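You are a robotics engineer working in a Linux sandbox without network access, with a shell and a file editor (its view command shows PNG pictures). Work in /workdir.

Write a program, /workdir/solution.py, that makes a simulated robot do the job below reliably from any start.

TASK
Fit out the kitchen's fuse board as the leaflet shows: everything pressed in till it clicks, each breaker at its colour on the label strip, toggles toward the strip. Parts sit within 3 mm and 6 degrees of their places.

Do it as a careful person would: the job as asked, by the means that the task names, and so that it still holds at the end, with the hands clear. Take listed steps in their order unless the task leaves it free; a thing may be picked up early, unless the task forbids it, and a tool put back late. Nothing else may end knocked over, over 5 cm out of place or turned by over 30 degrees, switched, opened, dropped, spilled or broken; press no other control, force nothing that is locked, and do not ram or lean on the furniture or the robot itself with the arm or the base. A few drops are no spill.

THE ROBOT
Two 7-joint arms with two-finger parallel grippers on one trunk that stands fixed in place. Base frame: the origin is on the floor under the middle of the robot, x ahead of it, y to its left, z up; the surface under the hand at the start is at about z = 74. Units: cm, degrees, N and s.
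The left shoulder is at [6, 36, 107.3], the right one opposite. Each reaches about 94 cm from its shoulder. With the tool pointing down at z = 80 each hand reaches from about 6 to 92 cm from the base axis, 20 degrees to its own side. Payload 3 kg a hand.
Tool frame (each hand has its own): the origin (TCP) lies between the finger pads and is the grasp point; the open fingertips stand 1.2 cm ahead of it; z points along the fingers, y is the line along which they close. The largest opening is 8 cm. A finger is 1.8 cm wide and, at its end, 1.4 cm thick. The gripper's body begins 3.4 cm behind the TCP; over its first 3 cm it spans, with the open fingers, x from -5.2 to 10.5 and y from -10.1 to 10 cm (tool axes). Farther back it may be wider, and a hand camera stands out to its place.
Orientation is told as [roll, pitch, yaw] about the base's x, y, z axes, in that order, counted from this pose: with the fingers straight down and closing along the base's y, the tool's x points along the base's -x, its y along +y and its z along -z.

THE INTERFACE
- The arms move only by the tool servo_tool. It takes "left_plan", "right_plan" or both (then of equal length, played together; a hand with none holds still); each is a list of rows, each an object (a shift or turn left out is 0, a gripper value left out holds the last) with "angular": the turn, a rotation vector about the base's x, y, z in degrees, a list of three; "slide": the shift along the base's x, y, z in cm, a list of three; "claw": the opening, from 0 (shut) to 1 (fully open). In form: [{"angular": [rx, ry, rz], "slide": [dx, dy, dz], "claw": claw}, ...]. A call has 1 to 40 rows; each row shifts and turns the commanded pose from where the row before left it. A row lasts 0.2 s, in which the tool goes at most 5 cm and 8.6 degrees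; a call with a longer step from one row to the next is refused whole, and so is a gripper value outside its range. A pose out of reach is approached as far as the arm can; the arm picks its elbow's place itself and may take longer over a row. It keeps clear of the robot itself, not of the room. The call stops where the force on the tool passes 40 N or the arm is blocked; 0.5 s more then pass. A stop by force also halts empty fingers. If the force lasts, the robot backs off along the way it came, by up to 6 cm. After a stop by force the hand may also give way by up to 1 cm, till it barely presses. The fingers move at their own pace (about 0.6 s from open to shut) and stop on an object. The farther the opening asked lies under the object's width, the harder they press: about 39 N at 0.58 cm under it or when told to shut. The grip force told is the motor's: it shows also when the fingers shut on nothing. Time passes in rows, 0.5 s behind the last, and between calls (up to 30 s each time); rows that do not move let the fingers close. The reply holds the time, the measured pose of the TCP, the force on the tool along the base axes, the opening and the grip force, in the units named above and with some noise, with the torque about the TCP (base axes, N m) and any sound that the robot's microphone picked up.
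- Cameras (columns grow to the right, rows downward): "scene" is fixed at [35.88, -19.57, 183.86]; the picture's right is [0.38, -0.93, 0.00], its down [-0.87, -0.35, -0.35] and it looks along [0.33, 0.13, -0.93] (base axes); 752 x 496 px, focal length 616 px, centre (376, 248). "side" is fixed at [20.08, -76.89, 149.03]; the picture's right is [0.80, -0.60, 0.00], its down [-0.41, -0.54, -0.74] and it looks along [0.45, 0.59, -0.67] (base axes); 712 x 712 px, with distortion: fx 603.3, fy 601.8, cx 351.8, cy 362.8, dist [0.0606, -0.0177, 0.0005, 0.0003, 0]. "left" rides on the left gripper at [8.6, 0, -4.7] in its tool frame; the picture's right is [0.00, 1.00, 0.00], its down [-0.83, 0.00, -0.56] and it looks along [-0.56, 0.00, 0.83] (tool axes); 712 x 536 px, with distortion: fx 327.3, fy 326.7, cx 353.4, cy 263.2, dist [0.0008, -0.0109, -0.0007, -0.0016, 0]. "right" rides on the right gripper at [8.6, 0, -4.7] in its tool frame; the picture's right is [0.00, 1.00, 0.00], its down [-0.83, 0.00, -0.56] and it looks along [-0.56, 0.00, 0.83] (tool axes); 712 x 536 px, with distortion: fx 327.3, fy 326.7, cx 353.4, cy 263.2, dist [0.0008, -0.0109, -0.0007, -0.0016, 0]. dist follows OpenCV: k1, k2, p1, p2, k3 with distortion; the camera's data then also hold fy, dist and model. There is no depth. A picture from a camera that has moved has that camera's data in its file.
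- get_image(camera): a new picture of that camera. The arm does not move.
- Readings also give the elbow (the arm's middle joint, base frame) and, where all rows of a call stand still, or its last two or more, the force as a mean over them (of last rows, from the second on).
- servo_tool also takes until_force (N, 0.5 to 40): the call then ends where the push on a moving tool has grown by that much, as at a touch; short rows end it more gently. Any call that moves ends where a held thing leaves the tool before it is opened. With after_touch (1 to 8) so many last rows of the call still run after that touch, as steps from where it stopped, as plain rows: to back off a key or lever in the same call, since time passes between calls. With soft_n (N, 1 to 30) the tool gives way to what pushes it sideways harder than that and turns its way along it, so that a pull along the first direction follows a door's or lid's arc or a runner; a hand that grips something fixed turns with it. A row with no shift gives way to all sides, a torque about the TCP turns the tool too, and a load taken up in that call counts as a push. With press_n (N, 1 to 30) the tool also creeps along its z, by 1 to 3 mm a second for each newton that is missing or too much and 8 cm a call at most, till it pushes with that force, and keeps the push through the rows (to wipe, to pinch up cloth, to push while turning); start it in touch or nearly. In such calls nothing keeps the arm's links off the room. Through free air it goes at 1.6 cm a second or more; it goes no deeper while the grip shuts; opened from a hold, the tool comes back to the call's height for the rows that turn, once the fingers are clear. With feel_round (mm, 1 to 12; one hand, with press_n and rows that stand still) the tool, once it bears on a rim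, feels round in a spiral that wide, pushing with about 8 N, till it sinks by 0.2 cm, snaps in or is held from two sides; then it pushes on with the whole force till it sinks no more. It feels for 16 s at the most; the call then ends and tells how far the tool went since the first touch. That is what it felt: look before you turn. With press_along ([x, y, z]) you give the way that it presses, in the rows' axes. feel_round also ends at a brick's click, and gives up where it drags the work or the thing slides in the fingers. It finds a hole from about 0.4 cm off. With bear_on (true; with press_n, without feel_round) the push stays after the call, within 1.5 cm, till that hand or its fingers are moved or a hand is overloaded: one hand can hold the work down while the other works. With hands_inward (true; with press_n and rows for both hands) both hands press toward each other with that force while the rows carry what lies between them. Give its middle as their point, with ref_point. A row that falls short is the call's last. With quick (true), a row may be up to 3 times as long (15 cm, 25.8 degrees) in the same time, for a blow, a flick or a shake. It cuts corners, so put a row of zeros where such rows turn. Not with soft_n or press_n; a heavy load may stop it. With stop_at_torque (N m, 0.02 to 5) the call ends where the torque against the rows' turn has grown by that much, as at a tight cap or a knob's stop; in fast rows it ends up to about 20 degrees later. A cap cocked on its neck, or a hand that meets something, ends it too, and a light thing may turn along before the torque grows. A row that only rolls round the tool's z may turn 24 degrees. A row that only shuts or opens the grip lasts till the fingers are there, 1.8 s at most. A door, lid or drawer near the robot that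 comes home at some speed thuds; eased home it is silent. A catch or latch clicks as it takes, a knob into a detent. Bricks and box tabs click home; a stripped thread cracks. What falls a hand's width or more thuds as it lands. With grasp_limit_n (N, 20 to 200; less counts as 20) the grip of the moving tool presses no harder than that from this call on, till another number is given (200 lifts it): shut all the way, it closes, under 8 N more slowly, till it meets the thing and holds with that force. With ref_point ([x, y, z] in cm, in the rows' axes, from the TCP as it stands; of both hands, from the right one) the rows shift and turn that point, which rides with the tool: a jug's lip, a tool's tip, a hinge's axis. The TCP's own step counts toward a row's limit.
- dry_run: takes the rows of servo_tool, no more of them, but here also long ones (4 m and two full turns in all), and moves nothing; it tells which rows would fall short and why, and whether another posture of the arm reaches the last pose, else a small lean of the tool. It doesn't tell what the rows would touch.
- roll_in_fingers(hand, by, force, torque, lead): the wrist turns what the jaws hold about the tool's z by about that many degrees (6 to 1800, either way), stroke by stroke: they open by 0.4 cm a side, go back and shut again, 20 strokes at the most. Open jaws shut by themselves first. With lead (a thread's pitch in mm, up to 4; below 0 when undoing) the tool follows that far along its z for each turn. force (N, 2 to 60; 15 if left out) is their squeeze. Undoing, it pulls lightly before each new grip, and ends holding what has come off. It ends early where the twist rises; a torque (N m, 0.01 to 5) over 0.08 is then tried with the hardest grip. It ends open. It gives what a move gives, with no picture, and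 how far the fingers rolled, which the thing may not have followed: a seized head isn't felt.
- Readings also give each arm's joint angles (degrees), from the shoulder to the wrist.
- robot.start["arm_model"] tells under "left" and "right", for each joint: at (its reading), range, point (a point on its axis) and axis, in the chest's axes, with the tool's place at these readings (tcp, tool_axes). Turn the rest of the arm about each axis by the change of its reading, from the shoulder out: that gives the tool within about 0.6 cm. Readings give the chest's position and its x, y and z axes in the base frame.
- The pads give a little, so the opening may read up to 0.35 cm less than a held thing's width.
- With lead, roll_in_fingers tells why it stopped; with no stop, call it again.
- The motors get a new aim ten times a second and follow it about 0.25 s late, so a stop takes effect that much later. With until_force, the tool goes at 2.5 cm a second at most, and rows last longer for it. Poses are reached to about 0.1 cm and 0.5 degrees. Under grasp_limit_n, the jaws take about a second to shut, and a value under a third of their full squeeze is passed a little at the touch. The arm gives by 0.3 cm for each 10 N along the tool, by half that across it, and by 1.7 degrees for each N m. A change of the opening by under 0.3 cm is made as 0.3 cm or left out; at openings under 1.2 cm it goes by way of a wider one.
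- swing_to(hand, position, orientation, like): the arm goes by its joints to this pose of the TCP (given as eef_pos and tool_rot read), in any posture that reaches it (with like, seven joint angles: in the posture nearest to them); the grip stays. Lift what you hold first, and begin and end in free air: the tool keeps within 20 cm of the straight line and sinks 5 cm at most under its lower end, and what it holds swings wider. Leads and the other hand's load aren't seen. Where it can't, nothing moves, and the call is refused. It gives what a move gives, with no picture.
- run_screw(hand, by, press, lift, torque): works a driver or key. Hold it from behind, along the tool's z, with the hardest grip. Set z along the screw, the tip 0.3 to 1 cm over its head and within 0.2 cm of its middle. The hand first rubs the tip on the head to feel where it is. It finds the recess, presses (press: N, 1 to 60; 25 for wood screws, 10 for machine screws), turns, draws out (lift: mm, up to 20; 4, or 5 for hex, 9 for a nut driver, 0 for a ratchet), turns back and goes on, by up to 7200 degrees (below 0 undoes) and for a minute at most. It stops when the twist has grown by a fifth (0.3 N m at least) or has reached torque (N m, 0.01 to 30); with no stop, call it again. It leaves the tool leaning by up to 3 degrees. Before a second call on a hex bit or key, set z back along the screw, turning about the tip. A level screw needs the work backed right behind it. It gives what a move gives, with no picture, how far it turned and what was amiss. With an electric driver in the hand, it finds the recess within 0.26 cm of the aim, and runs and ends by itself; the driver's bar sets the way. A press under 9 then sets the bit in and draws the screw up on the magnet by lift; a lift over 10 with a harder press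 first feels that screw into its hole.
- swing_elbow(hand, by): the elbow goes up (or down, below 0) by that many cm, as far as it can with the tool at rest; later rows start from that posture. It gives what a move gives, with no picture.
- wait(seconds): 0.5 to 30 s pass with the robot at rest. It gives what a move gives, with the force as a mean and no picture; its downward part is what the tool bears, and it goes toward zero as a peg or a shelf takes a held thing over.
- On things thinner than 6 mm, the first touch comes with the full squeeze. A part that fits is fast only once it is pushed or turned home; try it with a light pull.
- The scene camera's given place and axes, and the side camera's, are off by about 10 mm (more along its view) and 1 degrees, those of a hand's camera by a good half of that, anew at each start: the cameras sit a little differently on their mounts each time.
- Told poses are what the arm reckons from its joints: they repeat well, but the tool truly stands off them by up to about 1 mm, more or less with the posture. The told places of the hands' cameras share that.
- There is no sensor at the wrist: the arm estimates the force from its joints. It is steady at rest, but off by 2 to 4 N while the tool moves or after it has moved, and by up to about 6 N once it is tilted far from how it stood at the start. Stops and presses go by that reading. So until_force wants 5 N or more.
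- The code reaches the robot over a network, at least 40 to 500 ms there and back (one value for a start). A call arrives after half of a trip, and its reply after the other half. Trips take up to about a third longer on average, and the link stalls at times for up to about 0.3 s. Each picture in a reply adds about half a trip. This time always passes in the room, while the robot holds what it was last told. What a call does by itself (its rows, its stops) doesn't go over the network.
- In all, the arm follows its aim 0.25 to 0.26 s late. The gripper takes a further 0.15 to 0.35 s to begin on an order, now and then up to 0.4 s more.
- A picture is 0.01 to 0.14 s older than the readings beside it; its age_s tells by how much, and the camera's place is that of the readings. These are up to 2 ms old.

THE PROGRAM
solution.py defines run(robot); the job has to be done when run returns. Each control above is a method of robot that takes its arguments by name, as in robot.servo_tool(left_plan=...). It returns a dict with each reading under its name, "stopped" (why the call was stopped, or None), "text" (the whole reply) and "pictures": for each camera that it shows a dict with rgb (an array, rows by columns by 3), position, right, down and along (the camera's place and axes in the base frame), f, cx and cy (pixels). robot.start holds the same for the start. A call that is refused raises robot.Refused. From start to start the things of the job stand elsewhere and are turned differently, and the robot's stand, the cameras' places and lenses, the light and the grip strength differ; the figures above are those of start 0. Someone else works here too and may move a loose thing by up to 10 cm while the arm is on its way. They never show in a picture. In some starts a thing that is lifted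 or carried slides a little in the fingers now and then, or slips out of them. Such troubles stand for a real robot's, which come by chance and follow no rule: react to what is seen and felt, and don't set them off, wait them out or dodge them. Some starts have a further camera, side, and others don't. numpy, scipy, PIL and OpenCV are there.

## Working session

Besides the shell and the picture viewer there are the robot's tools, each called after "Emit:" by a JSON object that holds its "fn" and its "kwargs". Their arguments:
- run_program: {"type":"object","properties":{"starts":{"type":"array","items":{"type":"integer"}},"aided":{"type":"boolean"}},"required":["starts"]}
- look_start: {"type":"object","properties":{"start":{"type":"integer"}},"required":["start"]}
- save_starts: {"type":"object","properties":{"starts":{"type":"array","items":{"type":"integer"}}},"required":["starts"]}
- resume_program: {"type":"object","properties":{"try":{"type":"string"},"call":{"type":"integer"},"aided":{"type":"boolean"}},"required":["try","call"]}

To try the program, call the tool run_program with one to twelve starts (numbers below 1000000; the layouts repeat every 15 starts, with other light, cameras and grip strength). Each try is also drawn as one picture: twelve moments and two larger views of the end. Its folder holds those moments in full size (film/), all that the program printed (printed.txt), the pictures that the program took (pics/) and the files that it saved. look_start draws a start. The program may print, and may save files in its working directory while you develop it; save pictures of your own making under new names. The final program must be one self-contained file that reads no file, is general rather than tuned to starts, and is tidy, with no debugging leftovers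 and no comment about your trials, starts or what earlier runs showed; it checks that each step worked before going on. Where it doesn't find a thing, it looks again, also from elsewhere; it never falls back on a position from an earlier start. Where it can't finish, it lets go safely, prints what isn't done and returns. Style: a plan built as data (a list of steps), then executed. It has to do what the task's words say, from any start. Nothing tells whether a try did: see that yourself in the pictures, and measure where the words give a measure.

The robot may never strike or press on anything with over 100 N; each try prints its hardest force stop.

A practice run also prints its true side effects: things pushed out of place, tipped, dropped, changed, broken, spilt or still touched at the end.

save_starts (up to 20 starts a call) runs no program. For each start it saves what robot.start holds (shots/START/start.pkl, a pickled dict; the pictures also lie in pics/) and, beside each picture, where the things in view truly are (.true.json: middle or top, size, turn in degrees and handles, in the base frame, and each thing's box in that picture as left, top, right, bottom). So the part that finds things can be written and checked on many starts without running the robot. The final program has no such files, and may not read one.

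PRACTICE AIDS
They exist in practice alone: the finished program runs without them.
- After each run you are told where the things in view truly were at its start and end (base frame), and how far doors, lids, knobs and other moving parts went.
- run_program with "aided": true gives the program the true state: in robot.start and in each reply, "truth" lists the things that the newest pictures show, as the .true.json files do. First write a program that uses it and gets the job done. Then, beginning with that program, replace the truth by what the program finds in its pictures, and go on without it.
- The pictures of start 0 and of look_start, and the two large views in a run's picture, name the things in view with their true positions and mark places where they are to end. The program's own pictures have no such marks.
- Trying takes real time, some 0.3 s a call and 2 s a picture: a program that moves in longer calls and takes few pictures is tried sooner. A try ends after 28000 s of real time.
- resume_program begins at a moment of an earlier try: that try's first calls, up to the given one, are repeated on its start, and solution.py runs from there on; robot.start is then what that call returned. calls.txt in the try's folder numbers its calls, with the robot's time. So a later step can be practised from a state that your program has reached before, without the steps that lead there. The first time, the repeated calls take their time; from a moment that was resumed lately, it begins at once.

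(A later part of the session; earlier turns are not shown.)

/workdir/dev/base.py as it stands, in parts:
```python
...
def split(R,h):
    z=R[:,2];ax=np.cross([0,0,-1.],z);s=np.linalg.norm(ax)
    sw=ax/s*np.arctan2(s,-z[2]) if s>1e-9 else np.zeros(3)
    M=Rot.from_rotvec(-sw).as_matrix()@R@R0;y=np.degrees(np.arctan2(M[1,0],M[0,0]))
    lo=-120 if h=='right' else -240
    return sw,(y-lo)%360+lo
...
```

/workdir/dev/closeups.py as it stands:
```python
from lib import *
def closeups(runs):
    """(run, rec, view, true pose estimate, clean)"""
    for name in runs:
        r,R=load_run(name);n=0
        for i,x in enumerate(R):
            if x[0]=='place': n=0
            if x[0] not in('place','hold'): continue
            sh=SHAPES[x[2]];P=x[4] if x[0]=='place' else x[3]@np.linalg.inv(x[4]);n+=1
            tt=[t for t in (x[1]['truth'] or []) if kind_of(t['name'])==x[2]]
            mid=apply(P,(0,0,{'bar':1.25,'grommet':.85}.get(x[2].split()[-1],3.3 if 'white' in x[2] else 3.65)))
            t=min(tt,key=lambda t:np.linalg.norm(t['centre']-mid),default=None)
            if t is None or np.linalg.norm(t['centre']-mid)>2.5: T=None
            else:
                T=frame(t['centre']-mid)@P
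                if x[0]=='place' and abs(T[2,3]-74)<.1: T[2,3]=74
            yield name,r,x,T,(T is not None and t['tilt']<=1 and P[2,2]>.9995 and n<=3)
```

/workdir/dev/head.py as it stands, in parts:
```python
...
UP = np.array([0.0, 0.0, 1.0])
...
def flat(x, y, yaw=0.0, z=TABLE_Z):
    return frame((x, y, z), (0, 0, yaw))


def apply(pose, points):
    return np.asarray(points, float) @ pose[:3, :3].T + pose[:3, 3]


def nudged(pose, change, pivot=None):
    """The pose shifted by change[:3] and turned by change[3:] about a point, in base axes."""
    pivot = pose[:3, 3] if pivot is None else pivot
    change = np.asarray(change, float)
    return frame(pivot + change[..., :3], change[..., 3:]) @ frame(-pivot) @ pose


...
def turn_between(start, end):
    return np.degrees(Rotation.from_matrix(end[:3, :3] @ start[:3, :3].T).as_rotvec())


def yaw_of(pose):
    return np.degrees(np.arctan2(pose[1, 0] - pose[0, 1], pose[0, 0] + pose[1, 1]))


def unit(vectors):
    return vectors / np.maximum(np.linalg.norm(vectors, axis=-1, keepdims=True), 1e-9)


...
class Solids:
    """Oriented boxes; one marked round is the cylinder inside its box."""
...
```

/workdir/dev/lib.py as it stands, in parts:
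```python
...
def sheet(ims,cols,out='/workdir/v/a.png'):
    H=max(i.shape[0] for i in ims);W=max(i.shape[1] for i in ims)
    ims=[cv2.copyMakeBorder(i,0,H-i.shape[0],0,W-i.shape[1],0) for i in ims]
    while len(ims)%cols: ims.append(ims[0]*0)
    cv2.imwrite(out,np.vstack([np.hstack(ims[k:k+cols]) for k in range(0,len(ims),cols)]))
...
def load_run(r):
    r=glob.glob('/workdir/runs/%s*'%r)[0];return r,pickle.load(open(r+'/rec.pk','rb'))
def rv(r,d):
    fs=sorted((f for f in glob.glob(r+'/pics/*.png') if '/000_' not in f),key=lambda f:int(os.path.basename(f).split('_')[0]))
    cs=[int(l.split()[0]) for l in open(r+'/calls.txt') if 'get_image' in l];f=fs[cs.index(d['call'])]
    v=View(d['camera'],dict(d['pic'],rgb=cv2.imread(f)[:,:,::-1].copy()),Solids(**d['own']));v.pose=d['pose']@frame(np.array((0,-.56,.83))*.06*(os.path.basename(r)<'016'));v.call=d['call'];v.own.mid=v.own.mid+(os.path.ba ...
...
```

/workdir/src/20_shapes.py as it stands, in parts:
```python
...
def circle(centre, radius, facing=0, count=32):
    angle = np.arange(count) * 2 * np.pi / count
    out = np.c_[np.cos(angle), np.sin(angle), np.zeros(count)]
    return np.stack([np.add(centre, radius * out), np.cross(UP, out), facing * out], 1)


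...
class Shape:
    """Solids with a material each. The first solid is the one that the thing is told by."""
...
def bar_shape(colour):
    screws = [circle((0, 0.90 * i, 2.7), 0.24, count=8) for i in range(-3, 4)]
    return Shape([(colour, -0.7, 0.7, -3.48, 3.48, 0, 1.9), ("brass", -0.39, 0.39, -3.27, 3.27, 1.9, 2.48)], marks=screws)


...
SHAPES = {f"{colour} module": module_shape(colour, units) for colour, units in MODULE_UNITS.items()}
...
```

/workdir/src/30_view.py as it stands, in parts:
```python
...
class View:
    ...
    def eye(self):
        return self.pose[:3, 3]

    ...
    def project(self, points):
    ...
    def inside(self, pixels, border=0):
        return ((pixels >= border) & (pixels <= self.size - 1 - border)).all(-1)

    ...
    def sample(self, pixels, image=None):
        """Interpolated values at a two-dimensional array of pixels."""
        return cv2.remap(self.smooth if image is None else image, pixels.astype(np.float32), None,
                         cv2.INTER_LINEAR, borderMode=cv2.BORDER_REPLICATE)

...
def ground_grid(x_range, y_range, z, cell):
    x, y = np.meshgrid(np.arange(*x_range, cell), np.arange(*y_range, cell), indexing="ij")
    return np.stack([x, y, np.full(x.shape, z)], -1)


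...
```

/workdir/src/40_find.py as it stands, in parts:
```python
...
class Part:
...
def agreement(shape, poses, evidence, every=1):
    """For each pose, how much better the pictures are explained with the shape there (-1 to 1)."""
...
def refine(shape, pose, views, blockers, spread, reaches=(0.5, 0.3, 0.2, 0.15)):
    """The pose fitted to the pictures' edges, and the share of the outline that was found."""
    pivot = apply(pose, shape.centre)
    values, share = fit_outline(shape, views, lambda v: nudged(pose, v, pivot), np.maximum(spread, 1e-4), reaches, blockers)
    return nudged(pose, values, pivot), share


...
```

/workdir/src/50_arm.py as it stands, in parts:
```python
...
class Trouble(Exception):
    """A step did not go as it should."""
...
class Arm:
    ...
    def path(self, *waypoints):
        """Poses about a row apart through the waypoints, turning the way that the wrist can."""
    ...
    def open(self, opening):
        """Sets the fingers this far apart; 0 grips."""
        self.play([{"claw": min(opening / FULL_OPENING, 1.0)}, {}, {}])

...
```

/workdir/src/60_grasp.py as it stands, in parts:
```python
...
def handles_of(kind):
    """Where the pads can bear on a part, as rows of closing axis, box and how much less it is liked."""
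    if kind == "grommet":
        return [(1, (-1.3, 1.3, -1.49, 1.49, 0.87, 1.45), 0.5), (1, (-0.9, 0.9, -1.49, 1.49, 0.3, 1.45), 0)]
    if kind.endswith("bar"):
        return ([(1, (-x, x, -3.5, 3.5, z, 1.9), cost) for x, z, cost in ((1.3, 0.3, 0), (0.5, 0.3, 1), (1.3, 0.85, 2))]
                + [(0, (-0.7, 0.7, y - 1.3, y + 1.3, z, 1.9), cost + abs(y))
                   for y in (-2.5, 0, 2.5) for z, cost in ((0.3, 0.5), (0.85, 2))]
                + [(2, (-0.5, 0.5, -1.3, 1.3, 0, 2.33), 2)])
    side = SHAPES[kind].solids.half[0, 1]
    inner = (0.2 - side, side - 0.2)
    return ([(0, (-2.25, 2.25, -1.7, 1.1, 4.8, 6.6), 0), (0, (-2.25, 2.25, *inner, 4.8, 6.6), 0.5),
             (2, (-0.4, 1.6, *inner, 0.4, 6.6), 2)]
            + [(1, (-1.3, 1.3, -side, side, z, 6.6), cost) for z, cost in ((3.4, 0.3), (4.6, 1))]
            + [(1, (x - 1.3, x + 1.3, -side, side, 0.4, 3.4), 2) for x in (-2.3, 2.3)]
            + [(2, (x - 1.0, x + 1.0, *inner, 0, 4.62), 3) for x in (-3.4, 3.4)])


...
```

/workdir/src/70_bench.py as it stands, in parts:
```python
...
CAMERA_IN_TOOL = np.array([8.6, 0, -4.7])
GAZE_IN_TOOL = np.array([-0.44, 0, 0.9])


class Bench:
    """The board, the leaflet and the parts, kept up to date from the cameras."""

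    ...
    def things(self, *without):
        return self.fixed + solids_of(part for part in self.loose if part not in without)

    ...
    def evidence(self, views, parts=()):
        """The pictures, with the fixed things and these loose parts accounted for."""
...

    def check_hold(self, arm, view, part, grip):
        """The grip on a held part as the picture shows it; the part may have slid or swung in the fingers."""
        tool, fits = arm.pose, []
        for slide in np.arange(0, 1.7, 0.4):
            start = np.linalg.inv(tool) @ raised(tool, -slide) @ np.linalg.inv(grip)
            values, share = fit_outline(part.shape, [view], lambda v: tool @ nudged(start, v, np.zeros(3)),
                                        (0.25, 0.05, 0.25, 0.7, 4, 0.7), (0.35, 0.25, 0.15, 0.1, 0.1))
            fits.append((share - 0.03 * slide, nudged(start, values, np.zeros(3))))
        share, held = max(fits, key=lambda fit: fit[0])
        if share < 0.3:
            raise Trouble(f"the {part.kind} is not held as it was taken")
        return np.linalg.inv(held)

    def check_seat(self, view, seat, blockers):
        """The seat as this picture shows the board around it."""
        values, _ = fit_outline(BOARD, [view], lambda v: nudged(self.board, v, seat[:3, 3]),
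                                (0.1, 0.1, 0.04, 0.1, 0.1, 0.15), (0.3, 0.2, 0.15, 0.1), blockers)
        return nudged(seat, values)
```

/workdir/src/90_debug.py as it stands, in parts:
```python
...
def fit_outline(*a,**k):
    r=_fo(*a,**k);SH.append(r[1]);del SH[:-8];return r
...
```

```bash
cd /workdir; python3 - <<'E'
def sub(f,a,b):
    s=open(f).read();assert s.count(a)==1,(f,a,s.count(a));open(f,'w').write(s.replace(a,b))
sub('src/20_shapes.py','''    screws = [circle((0, 0.90 * i, 2.7), 0.24, count=8) for i in range(-3, 4)]
    return Shape([(colour, -0.7, 0.7, -3.48, 3.48, 0, 1.9), ("brass", -0.39, 0.39, -3.27, 3.27, 1.9, 2.48)], marks=screws)''','''    screws = [circle((0, 0.9 * i, 2.72), 0.24, count=8) for i in range(-3, 4)]
    return Shape([(colour, -0.69, 0.69, -3.47, 3.47, 0, 1.87), ("brass", -0.37, 0.37, -3.26, 3.26, 1.87, 2.5)], marks=screws)''')
sub('src/60_grasp.py','0, 2.33), 2)','0, 2.5), 2)')
f='src/70_bench.py';s=open(f).read();i=s.index('    def check_hold');j=s.index('    def check_seat')
s=s[:i]+'''    def check_hold(self, arm, view, part, grip):
        """The grip on a held part as the picture shows it; the part may have slid or swung in the fingers."""
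        tool, fits = arm.pose, []
        for shift, drop, swing in SLIDES:
            start = nudged(np.linalg.inv(grip), (*((shift, 0, 0) - drop * tool[2, :3] * (1, 0, 1)), 0, swing, 0), np.zeros(3))
            values, share = fit_outline(part.shape, [view], lambda v: tool @ nudged(start, v, np.zeros(3)),
                                        (0.25, 0.05, 0.25, 0.7, 3, 0.7), (0.35, 0.25, 0.15, 0.1, 0.1))
            held = nudged(start, values, np.zeros(3))
            change = np.linalg.norm((held @ grip)[:3, 3]) + np.linalg.norm(turn_between(np.eye(4), held @ grip)) / 12
            fits.append((share - 0.04 * change, held))
            if fits[-1][0] > 0.86:
                break
        merit, held = max(fits, key=lambda fit: fit[0])
        if merit < 0.5:
            raise Trouble(f"the {part.kind} is not held as it was taken")
        return np.linalg.inv(held)

'''+s[j:]
s=s.replace('''GAZE_IN_TOOL = np.array([-0.44, 0, 0.9])
''','''GAZE_IN_TOOL = np.array([-0.44, 0, 0.9])
# How a held part may have moved: across the pads, downward and swung about them. The slightest come first.
SLIDES = sorted(itertools.product((0, -0.7, 0.7), (0, -0.4, 0.4, 0.8, 1.2, 1.6), (0, -12, 12)),
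                key=lambda slide: np.linalg.norm(np.divide(slide, (0.5, 1, 8))))
''')
open(f,'w').write(s)
E
cd dev; cat > t_hold2.py <<'E'
from closeups import *
runs=[os.path.basename(f) for a in sys.argv[1:] for f in glob.glob('/workdir/runs/%s*'%a)]
out={};rng=np.random.default_rng(0)
class A: pass
for name,r,x,T,clean in closeups(runs):
    if x[0]!='hold' or not clean: continue
    v=rv(r,x[1]);tool=x[3];sh=SHAPES[x[2]];true=np.linalg.inv(tool)@T;a=A();a.pose=tool
    k=x[2].split()[-1]+('' if 'bar' not in x[2] else '7' if abs(true[1,1])>.7 else '1')
    for mode in ('none','drop','drop','any'):
        ch=np.zeros(6)
        if mode!='none': ch[:3]=rng.uniform(.3,1.5)*tool[2,:3]*(1,0,1)
        if mode=='any': ch[0]+=rng.uniform(-.9,.9);ch[4]=rng.uniform(-14,14)
        g=np.linalg.inv(nudged(true,ch,np.zeros(3)));t=time.time()
        try: H=np.linalg.inv(Bench.check_hold(None,a,v,Part(x[2],T),g));e=np.linalg.norm(apply(H,(0,0,0))-apply(true,(0,0,0)));ea=np.linalg.norm(turn_between(H,true))
        except Trouble: e=ea=9
        out.setdefault((k,mode),[]).append((e,ea,time.time()-t))
        if e>.4: print(name,v.call,k,mode,ch,'%.2f %.1f'%(e,ea))
for k,a in sorted(out.items()):
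    a=np.array(a);print(k,len(a),'median',np.median(a,0),'p90',np.percentile(a,90,axis=0),'bad',(a[:,0]>.4).sum())
E
python3 t_hold2.py 012 015
```

```text
015_start36 86 grommet any [-1.065 -0.    -1.369  0.     6.412  0.   ] 2.01 20.4
015_start36 120 bar1 any [ 0.543  0.    -1.243  0.    -6.548  0.   ] 1.32 5.8
015_start36 123 bar1 any [-1.071 -0.    -1.396  0.     6.496  0.   ] 3.06 17.3
('bar1', 'any') 13 median [0.088 0.804 0.674] p90 [1.13  5.397 0.811] bad 2
('bar1', 'drop') 26 median [0.079 0.745 0.075] p90 [0.148 1.418 0.813] bad 0
('bar1', 'none') 13 median [0.073 0.629 0.016] p90 [0.086 0.796 0.018] bad 0
('bar7', 'any') 19 median [0.102 0.89  0.761] p90 [0.127 1.777 0.808] bad 0
('bar7', 'drop') 38 median [0.095 0.652 0.777] p90 [0.13  1.484 0.808] bad 0
('bar7', 'none') 19 median [0.091 0.804 0.796] p90 [0.122 1.426 0.833] bad 0
('grommet', 'any') 26 median [0.111 1.309 0.383] p90 [0.159 2.616 0.658] bad 1
('grommet', 'drop') 52 median [0.088 1.108 0.056] p90 [0.136 1.849 0.645] bad 0
('grommet', 'none') 26 median [0.09  1.04  0.013] p90 [0.131 1.925 0.379] bad 0
('module', 'any') 41 median [0.088 0.742 0.92 ] p90 [0.13  1.255 1.   ] bad 0
('module', 'drop') 82 median [0.09  0.724 0.086] p90 [0.141 1.115 0.957] bad 0
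('module', 'none') 41 median [0.089 0.703 0.019] p90 [0.139 1.117 0.021] bad 0
```

```bash
cd /workdir/dev; cat >> closeups.py <<'E'
def bench_of(st,table=None):
    b=Bench.__new__(Bench);b.board=st['board'];b.leaflet=Solids(**st['leaflet']);b.palettes=st['pal'];b.rng=np.random.default_rng(0);b.table=table
    b.loose=[Part(k,p.copy()) for k,p in st['loose']];b.fitted=[Part(k,p) for k,p in st['fitted']];return b
E
cat > t_place.py <<'E'
from closeups import *
runs=[os.path.basename(f) for a in sys.argv[1:] for f in glob.glob('/workdir/runs/%s*'%a)]
out={};neg={};rng=np.random.default_rng(0)
for name,r,x,T,clean in closeups(runs):
    if x[0]!='place' or not clean: continue
    v=rv(r,x[1]);b=bench_of(x[5]);part=min(b.loose,key=lambda p:np.linalg.norm(p.pose-x[3]));sh=part.shape
    ev=b.evidence([v],[o for o in b.loose if o is not part])
    def test(P):
        pose,share=refine(sh,P,[v],b.things(part),(.4,.4,0,0,0,4),(.5,.35,.25,.15,.15));return pose,share,agreement(sh,pose[None],ev)[0]
    P=flat(*x[3][:2,3],yaw_of(x[3]));pose,share,ag=test(P);k=x[2] if 'white' in x[2] or 'black' in x[2] else x[2].split()[-1]
    d=pose[:3,3]-T[:3,3];c=unit((v.eye-T[:3,3])*(1,1,0));out.setdefault(k,[]).append((d@c,d@np.cross(UP,c),share,ag,np.linalg.norm(P[:2,3]-T[:2,3])))
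    for _ in range(8):
        a=rng.uniform(0,7);dd=rng.choice([1,1.5,2,3,5]);pose,share,ag=test(nudged(P,(dd*np.cos(a),dd*np.sin(a),0,0,0,rng.uniform(-20,20))))
        e=np.linalg.norm(pose[:2,3]-T[:2,3])
        if e>.4: neg.setdefault(k,[]).append((share,ag,e))
for k,a in out.items():
    a=np.array(a);n=np.array(neg[k]);print(k,len(a),'mean',a.mean(0),'sd',a.std(0),'\n   low shares',np.sort(a[:,2])[:4],'low agr',np.sort(a[:,3])[:4],'\n   neg',n[np.argsort(-n[:,0])[:5]].round(2).tolist())
E
python3 t_place.py 012 015
```

```text
grommet 16 mean [ 0.012 -0.018  0.998  0.952  0.08 ] sd [0.064 0.049 0.008 0.026 0.03 ] 
   low shares [0.969 1.    1.    1.   ] low agr [0.892 0.912 0.928 0.931] 
   neg [[0.6, -0.68, 5.26], [0.55, -0.78, 3.29], [0.48, 0.33, 0.61], [0.42, 0.57, 0.65], [0.4, -0.88, 3.54]]
bar 30 mean [ 0.018 -0.027  0.897  0.434  0.105] sd [0.047 0.049 0.044 0.35  0.061] 
   low shares [0.804 0.804 0.811 0.833] low agr [-0.064 -0.061 -0.059 -0.047] 
   neg [[0.68, -0.17, 0.91], [0.68, -0.11, 0.84], [0.66, 0.37, 0.96], [0.64, -0.03, 0.82], [0.6, 0.55, 0.84]]
module 14 mean [-0.013  0.005  0.873  0.859  0.057] sd [0.054 0.061 0.034 0.115 0.039] 
   low shares [0.801 0.827 0.832 0.845] low agr [0.645 0.677 0.713 0.761] 
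   neg [[0.43, 0.61, 0.73], [0.4, 0.49, 0.8], [0.38, 0.28, 0.89], [0.36, 0.02, 3.38], [0.36, 0.36, 1.72]]
black module 4 mean [-0.034  0.001  0.84   0.876  0.045] sd [0.037 0.072 0.011 0.04  0.022] 
   low shares [0.827 0.835 0.84  0.857] low agr [0.81  0.881 0.899 0.915] 
   neg [[0.34, 0.32, 1.33], [0.32, 0.32, 1.57], [0.3, 0.32, 1.98], [0.29, 0.47, 0.93], [0.27, 0.01, 2.87]]
white module 3 mean [-0.019 -0.047  0.784  0.964  0.131] sd [0.035 0.067 0.023 0.037 0.04 ] 
   low shares [0.753 0.792 0.806] low agr [0.912 0.989 0.991] 
   neg [[0.33, 0.68, 1.23], [0.3, 0.59, 1.13], [0.3, 0.74, 1.33], [0.3, 0.48, 0.71], [0.25, -0.05, 2.24]]
```

```bash
cd /workdir; grep -A42 'right blue bar \[59.46 -2.97' runs/015_start34/log.txt | cut -c1-175 | sed "s/\['stops so far.*//" | sed -n 8,42p; cd dev; python3 - <<'E'
from closeups import *
r,R=load_run('015_start34');ims=[]
H=[x for x in R if x[0]=='hold' and x[2]=='blue bar']
for x in H[4:8]:
    v=rv(r,x[1]);P=x[3]@np.linalg.inv(x[4]);print(v.call,apply(P,(0,0,1.25)),[(t['centre'],t['yaw'],t['tilt']) for t in v.truth if 'neutral' in t['name']])
    ims.append(np.ascontiguousarray(v.rgb[::-1,::-1,::-1]))
sheet(ims,2)
E
```

```text
    c208 r n3  [59.66, -2.97, 75.51] [0.1, -0.1, 33.5] F [-0.6, -0.6, 2.4] op 1.4 40.1 t 445.8 
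    c209 r n13  [78.67, -27.02, 85.12] [-0.2, 0.2, 89.8] F [0.0, -1.4, 0.3] op 1.4 39.9 t 449.0 
  hold [-0.01 -0.06  0.05]/[-1.  -0.3 -1.2] shares [0.84 0.65 0.54 0.43 0.3 ]
  seat [-0.02  0.01 -0.05] [-0.02 -0.04 -0.01] share 0.89
    c211 r n2  [78.56, -26.9, 85.12] [-0.2, 0.1, 90.3] F [-0.1, -2.4, 1.0] op 1.4 39.9 t 450.2 
    c212 r n15 until=6  [78.48, -26.93, 78.52] [0.0, -0.3, 90.2] F [0.1, -0.5, 1.2] op 1.4 39.7 t 453.8 
  hold [ 0.02 -0.03  0.09]/[-1.  -0.2 -1.1] shares [0.88 0.63 0.61 0.48 0.43]
  seat [-0.    0.05 -0.  ] [-0.02 -0.07  0.01] share 0.94
    c214 r n2 until=12  [78.59, -26.88, 78.67] [-0.2, 0.1, 89.8] F [0.8, -0.7, 0.9] op 1.4 40.1 t 454.9 
    c215 r n2 until=12  [78.58, -26.89, 78.47] [-0.2, 0.1, 90.2] F [1.1, -1.3, 1.2] op 1.4 39.6 t 455.9 
    c216 r n2 until=12  [78.59, -26.9, 78.56] [0.5, -0.2, 90.3] F [1.2, -0.9, 0.6] op 1.4 40.2 t 456.9 
    c217 r n8 until=6  [78.58, -26.96, 77.44] [-0.1, 0.2, 90.2] F [1.0, -0.1, 2.2] op 1.4 39.9 t 458.9 ['stopped in row 7 (right hand): the force on the tool changed by as muc
    c218 r n10 press=30  [78.64, -26.76, 76.9] [-1.4, 2.4, 90.0] F [-1.4, 0.6, 27.6] op 1.4 40.7 t 461.4 
  PRESS blue bar touch [ 0.   -0.    0.39]/[-0.2 -0.1  0.1] end [ 0.1   0.14 -0.15]/[-2.4 -1.4 -0.1] click False
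    c219 r n5  [78.65, -26.75, 76.85] [-0.8, 2.7, 90.1] F [-4.1, -0.6, 7.0] op 1.4 40.0 t 462.9 
    c220 r n2  [78.76, -26.82, 81.31] [-1.2, 2.8, 90.0] F [2.2, 0.1, 0.2] op 1.4 39.8 t 463.9 
  hold [-0.02 -0.12  0.06]/[ 1.6 -0.3 -0.2] shares [0.51 0.38 0.29 0.28 0.29]
  seat [-0.01  0.01 -0.03] [-0.04 -0.03 -0.01] share 0.92
    c222 r n2 until=12  [78.57, -26.9, 78.43] [0.0, 0.1, 90.1] F [0.8, -1.8, 1.1] op 1.4 39.7 t 466.0 
    c223 r n2 until=12  [78.6, -26.95, 78.53] [0.0, 0.1, 90.1] F [0.7, -2.0, 1.2] op 1.4 40.1 t 467.0 
    c224 r n8 until=6  [78.51, -26.95, 76.96] [0.0, 0.1, 90.1] F [1.4, -2.2, 2.2] op 1.4 40.2 t 469.1 
    c225 r n10 press=30  [78.6, -26.94, 76.79] [0.0, 0.1, 90.1] F [0.3, -2.4, 27.7] op 1.4 39.6 t 471.7 
  PRESS blue bar touch [-0.07  0.01 -0.09]/[-0.1 -0.   0. ] end [ 0.02  0.02 -0.26]/[-0.1 -0.   0. ] click False
    c226 r n5  [78.65, -26.92, 76.79] [0.0, 0.0, 90.2] F [-2.6, -2.6, 7.1] op 1.4 40.1 t 473.2 
    c227 r n2  [78.66, -26.96, 81.21] [-0.1, 0.1, 90.1] F [1.6, -1.1, 1.2] op 1.4 39.8 t 474.2 
  hold [-0.06 -0.16  0.07]/[ 1.6 -0.1 -0. ] shares [0.51 0.36 0.32 0.31 0.26]
  seat [-0.01  0.01 -0.02] [-0.06 -0.06  0.01] share 0.90
    c229 r n2 until=12  [78.59, -26.94, 78.46] [-0.1, 0.1, 90.1] F [0.0, -1.1, 1.6] op 1.4 39.8 t 476.3 
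    c230 r n2 until=12  [78.59, -26.96, 78.56] [-0.1, 0.1, 90.1] F [0.0, -1.2, 1.2] op 1.4 39.7 t 477.2 
    c231 r n8 until=6  [78.56, -26.96, 76.96] [0.0, 0.1, 90.1] F [1.4, -1.3, 2.2] op 1.4 39.7 t 479.4 
    c232 r n10 press=30  [78.61, -26.97, 76.8] [0.0, 0.0, 90.4] F [0.0, -1.5, 29.3] op 1.4 39.8 t 482.0 
  PRESS blue bar touch [-0.02 -0.   -0.09]/[-0.1 -0.   0. ] end [ 0.03 -0.01 -0.25]/[0.  0.  0.3] click False
    c233 r n5  [78.66, -26.94, 76.8] [0.0, 0.1, 90.5] F [-2.8, -2.0, 5.7] op 1.4 39.8 t 483.5 
    c234 r n2  [78.71, -26.98, 81.24] [-0.1, 0.0, 90.4] F [1.5, -2.2, 1.0] op 1.4 40.3 t 484.4 
  !press_home: the blue bar did not click
210 [ 78.671 -27.021  84.87 ] [([78.6, -27.1, 85.5], -90.0, 11), ([78.6, -17.0, 76.8], -90.0, 0)]
213 [ 78.48  -26.929  78.27 ] [([78.5, -27.0, 78.9], -90.0, 11), ([78.6, -17.0, 76.8], -90.0, 0)]
221 [ 78.765 -26.832  81.06 ] [([78.7, -26.8, 81.8], -90.0, 3), ([78.6, -17.0, 76.8], -90.0, 0)]
228 [ 78.66 -26.96  80.96] [([78.6, -27.0, 81.7], -90.0, 0), ([78.6, -17.0, 76.8], -90.0, 0)]
```

View /workdir/v/a.png

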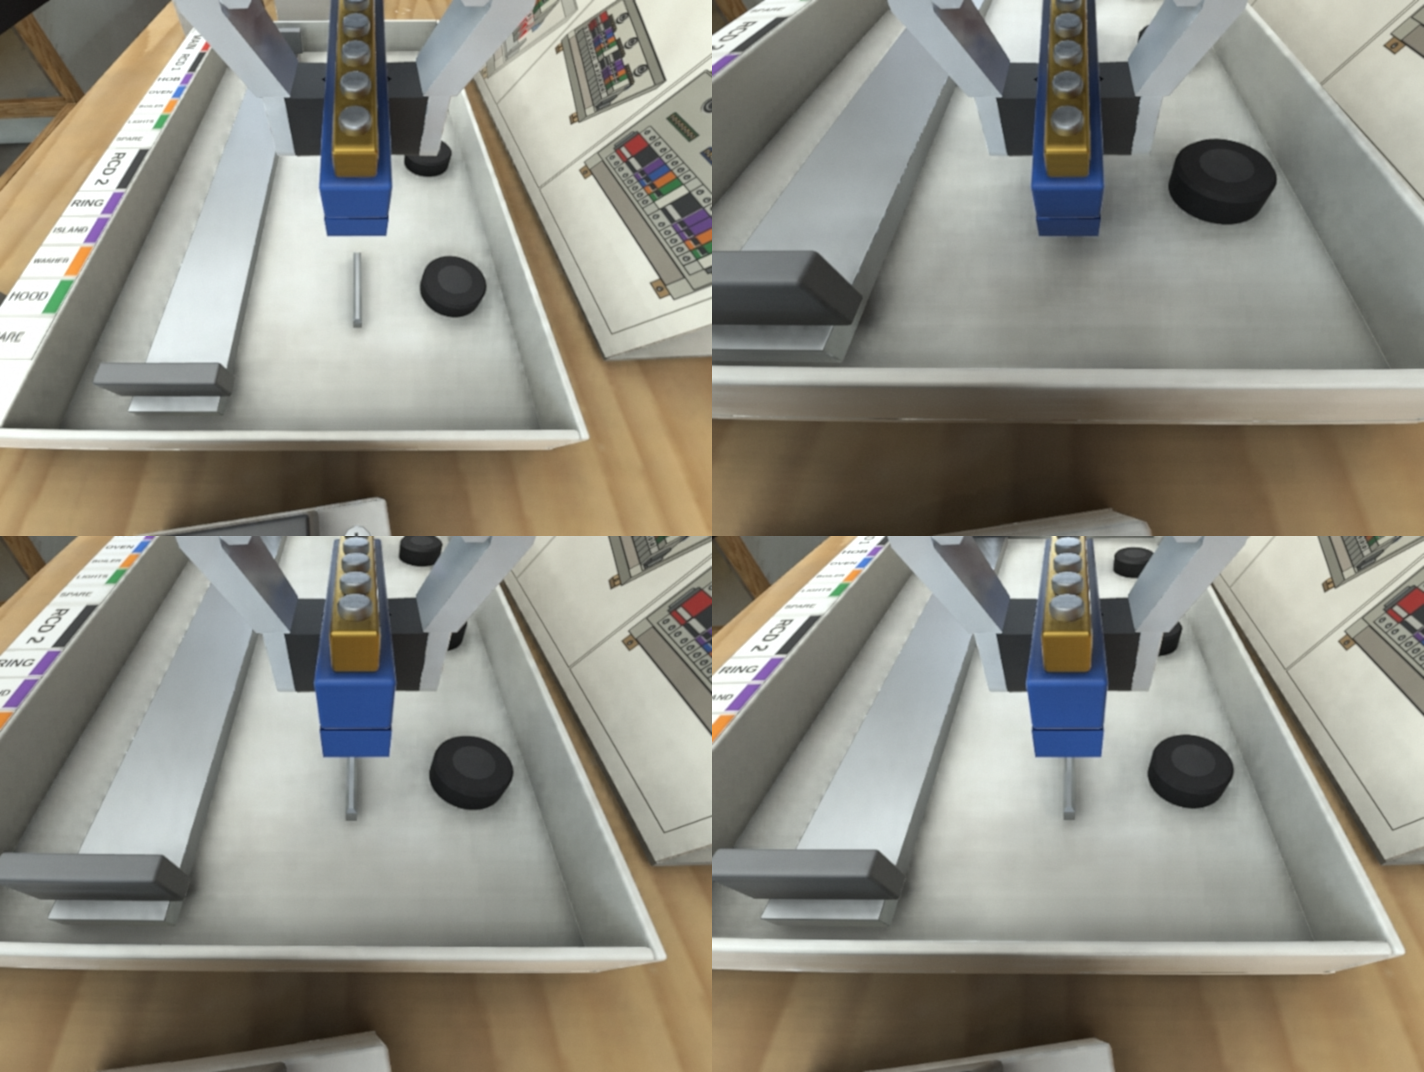

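```bash
cd /workdir/dev; python3 - <<'E'
from closeups import *
r,R=load_run('015_start34');x=[x for x in R if x[0]=='survey'][0];B=x[3]['board'];V=[rv(r,d) for d in x[1]]
ims=[]
for z,i in ((1.2,4),(1.2,6),(1.2,11),(1.2,13)):
    g=apply(B,ground_grid((-17,17),(-22,22),z,.05))[::-1,::-1];v=V[i];px=v.project(g)
    im=(255*v.sample(px,v.rgb[:,:,::-1].astype(np.float32)/255)**.7).astype(np.uint8)*v.inside(px)[...,None].astype(np.uint8)
    for a in range(-16,17,2): cv2.putText(im,str(a),(0,int((17-a)*20)+4),0,.4,(0,255,255),1);im[int((17-a)*20)-1,25::6]=(0,255,255)
    for a in range(-20,21,2): cv2.putText(im,str(a),(int((22-a)*20)-8,12),0,.4,(0,255,255),1);im[20::6,int((22-a)*20)-1]=(0,255,255)
    ims.append(im)
sheet(ims,2)
E
```

```text
(no output)
```

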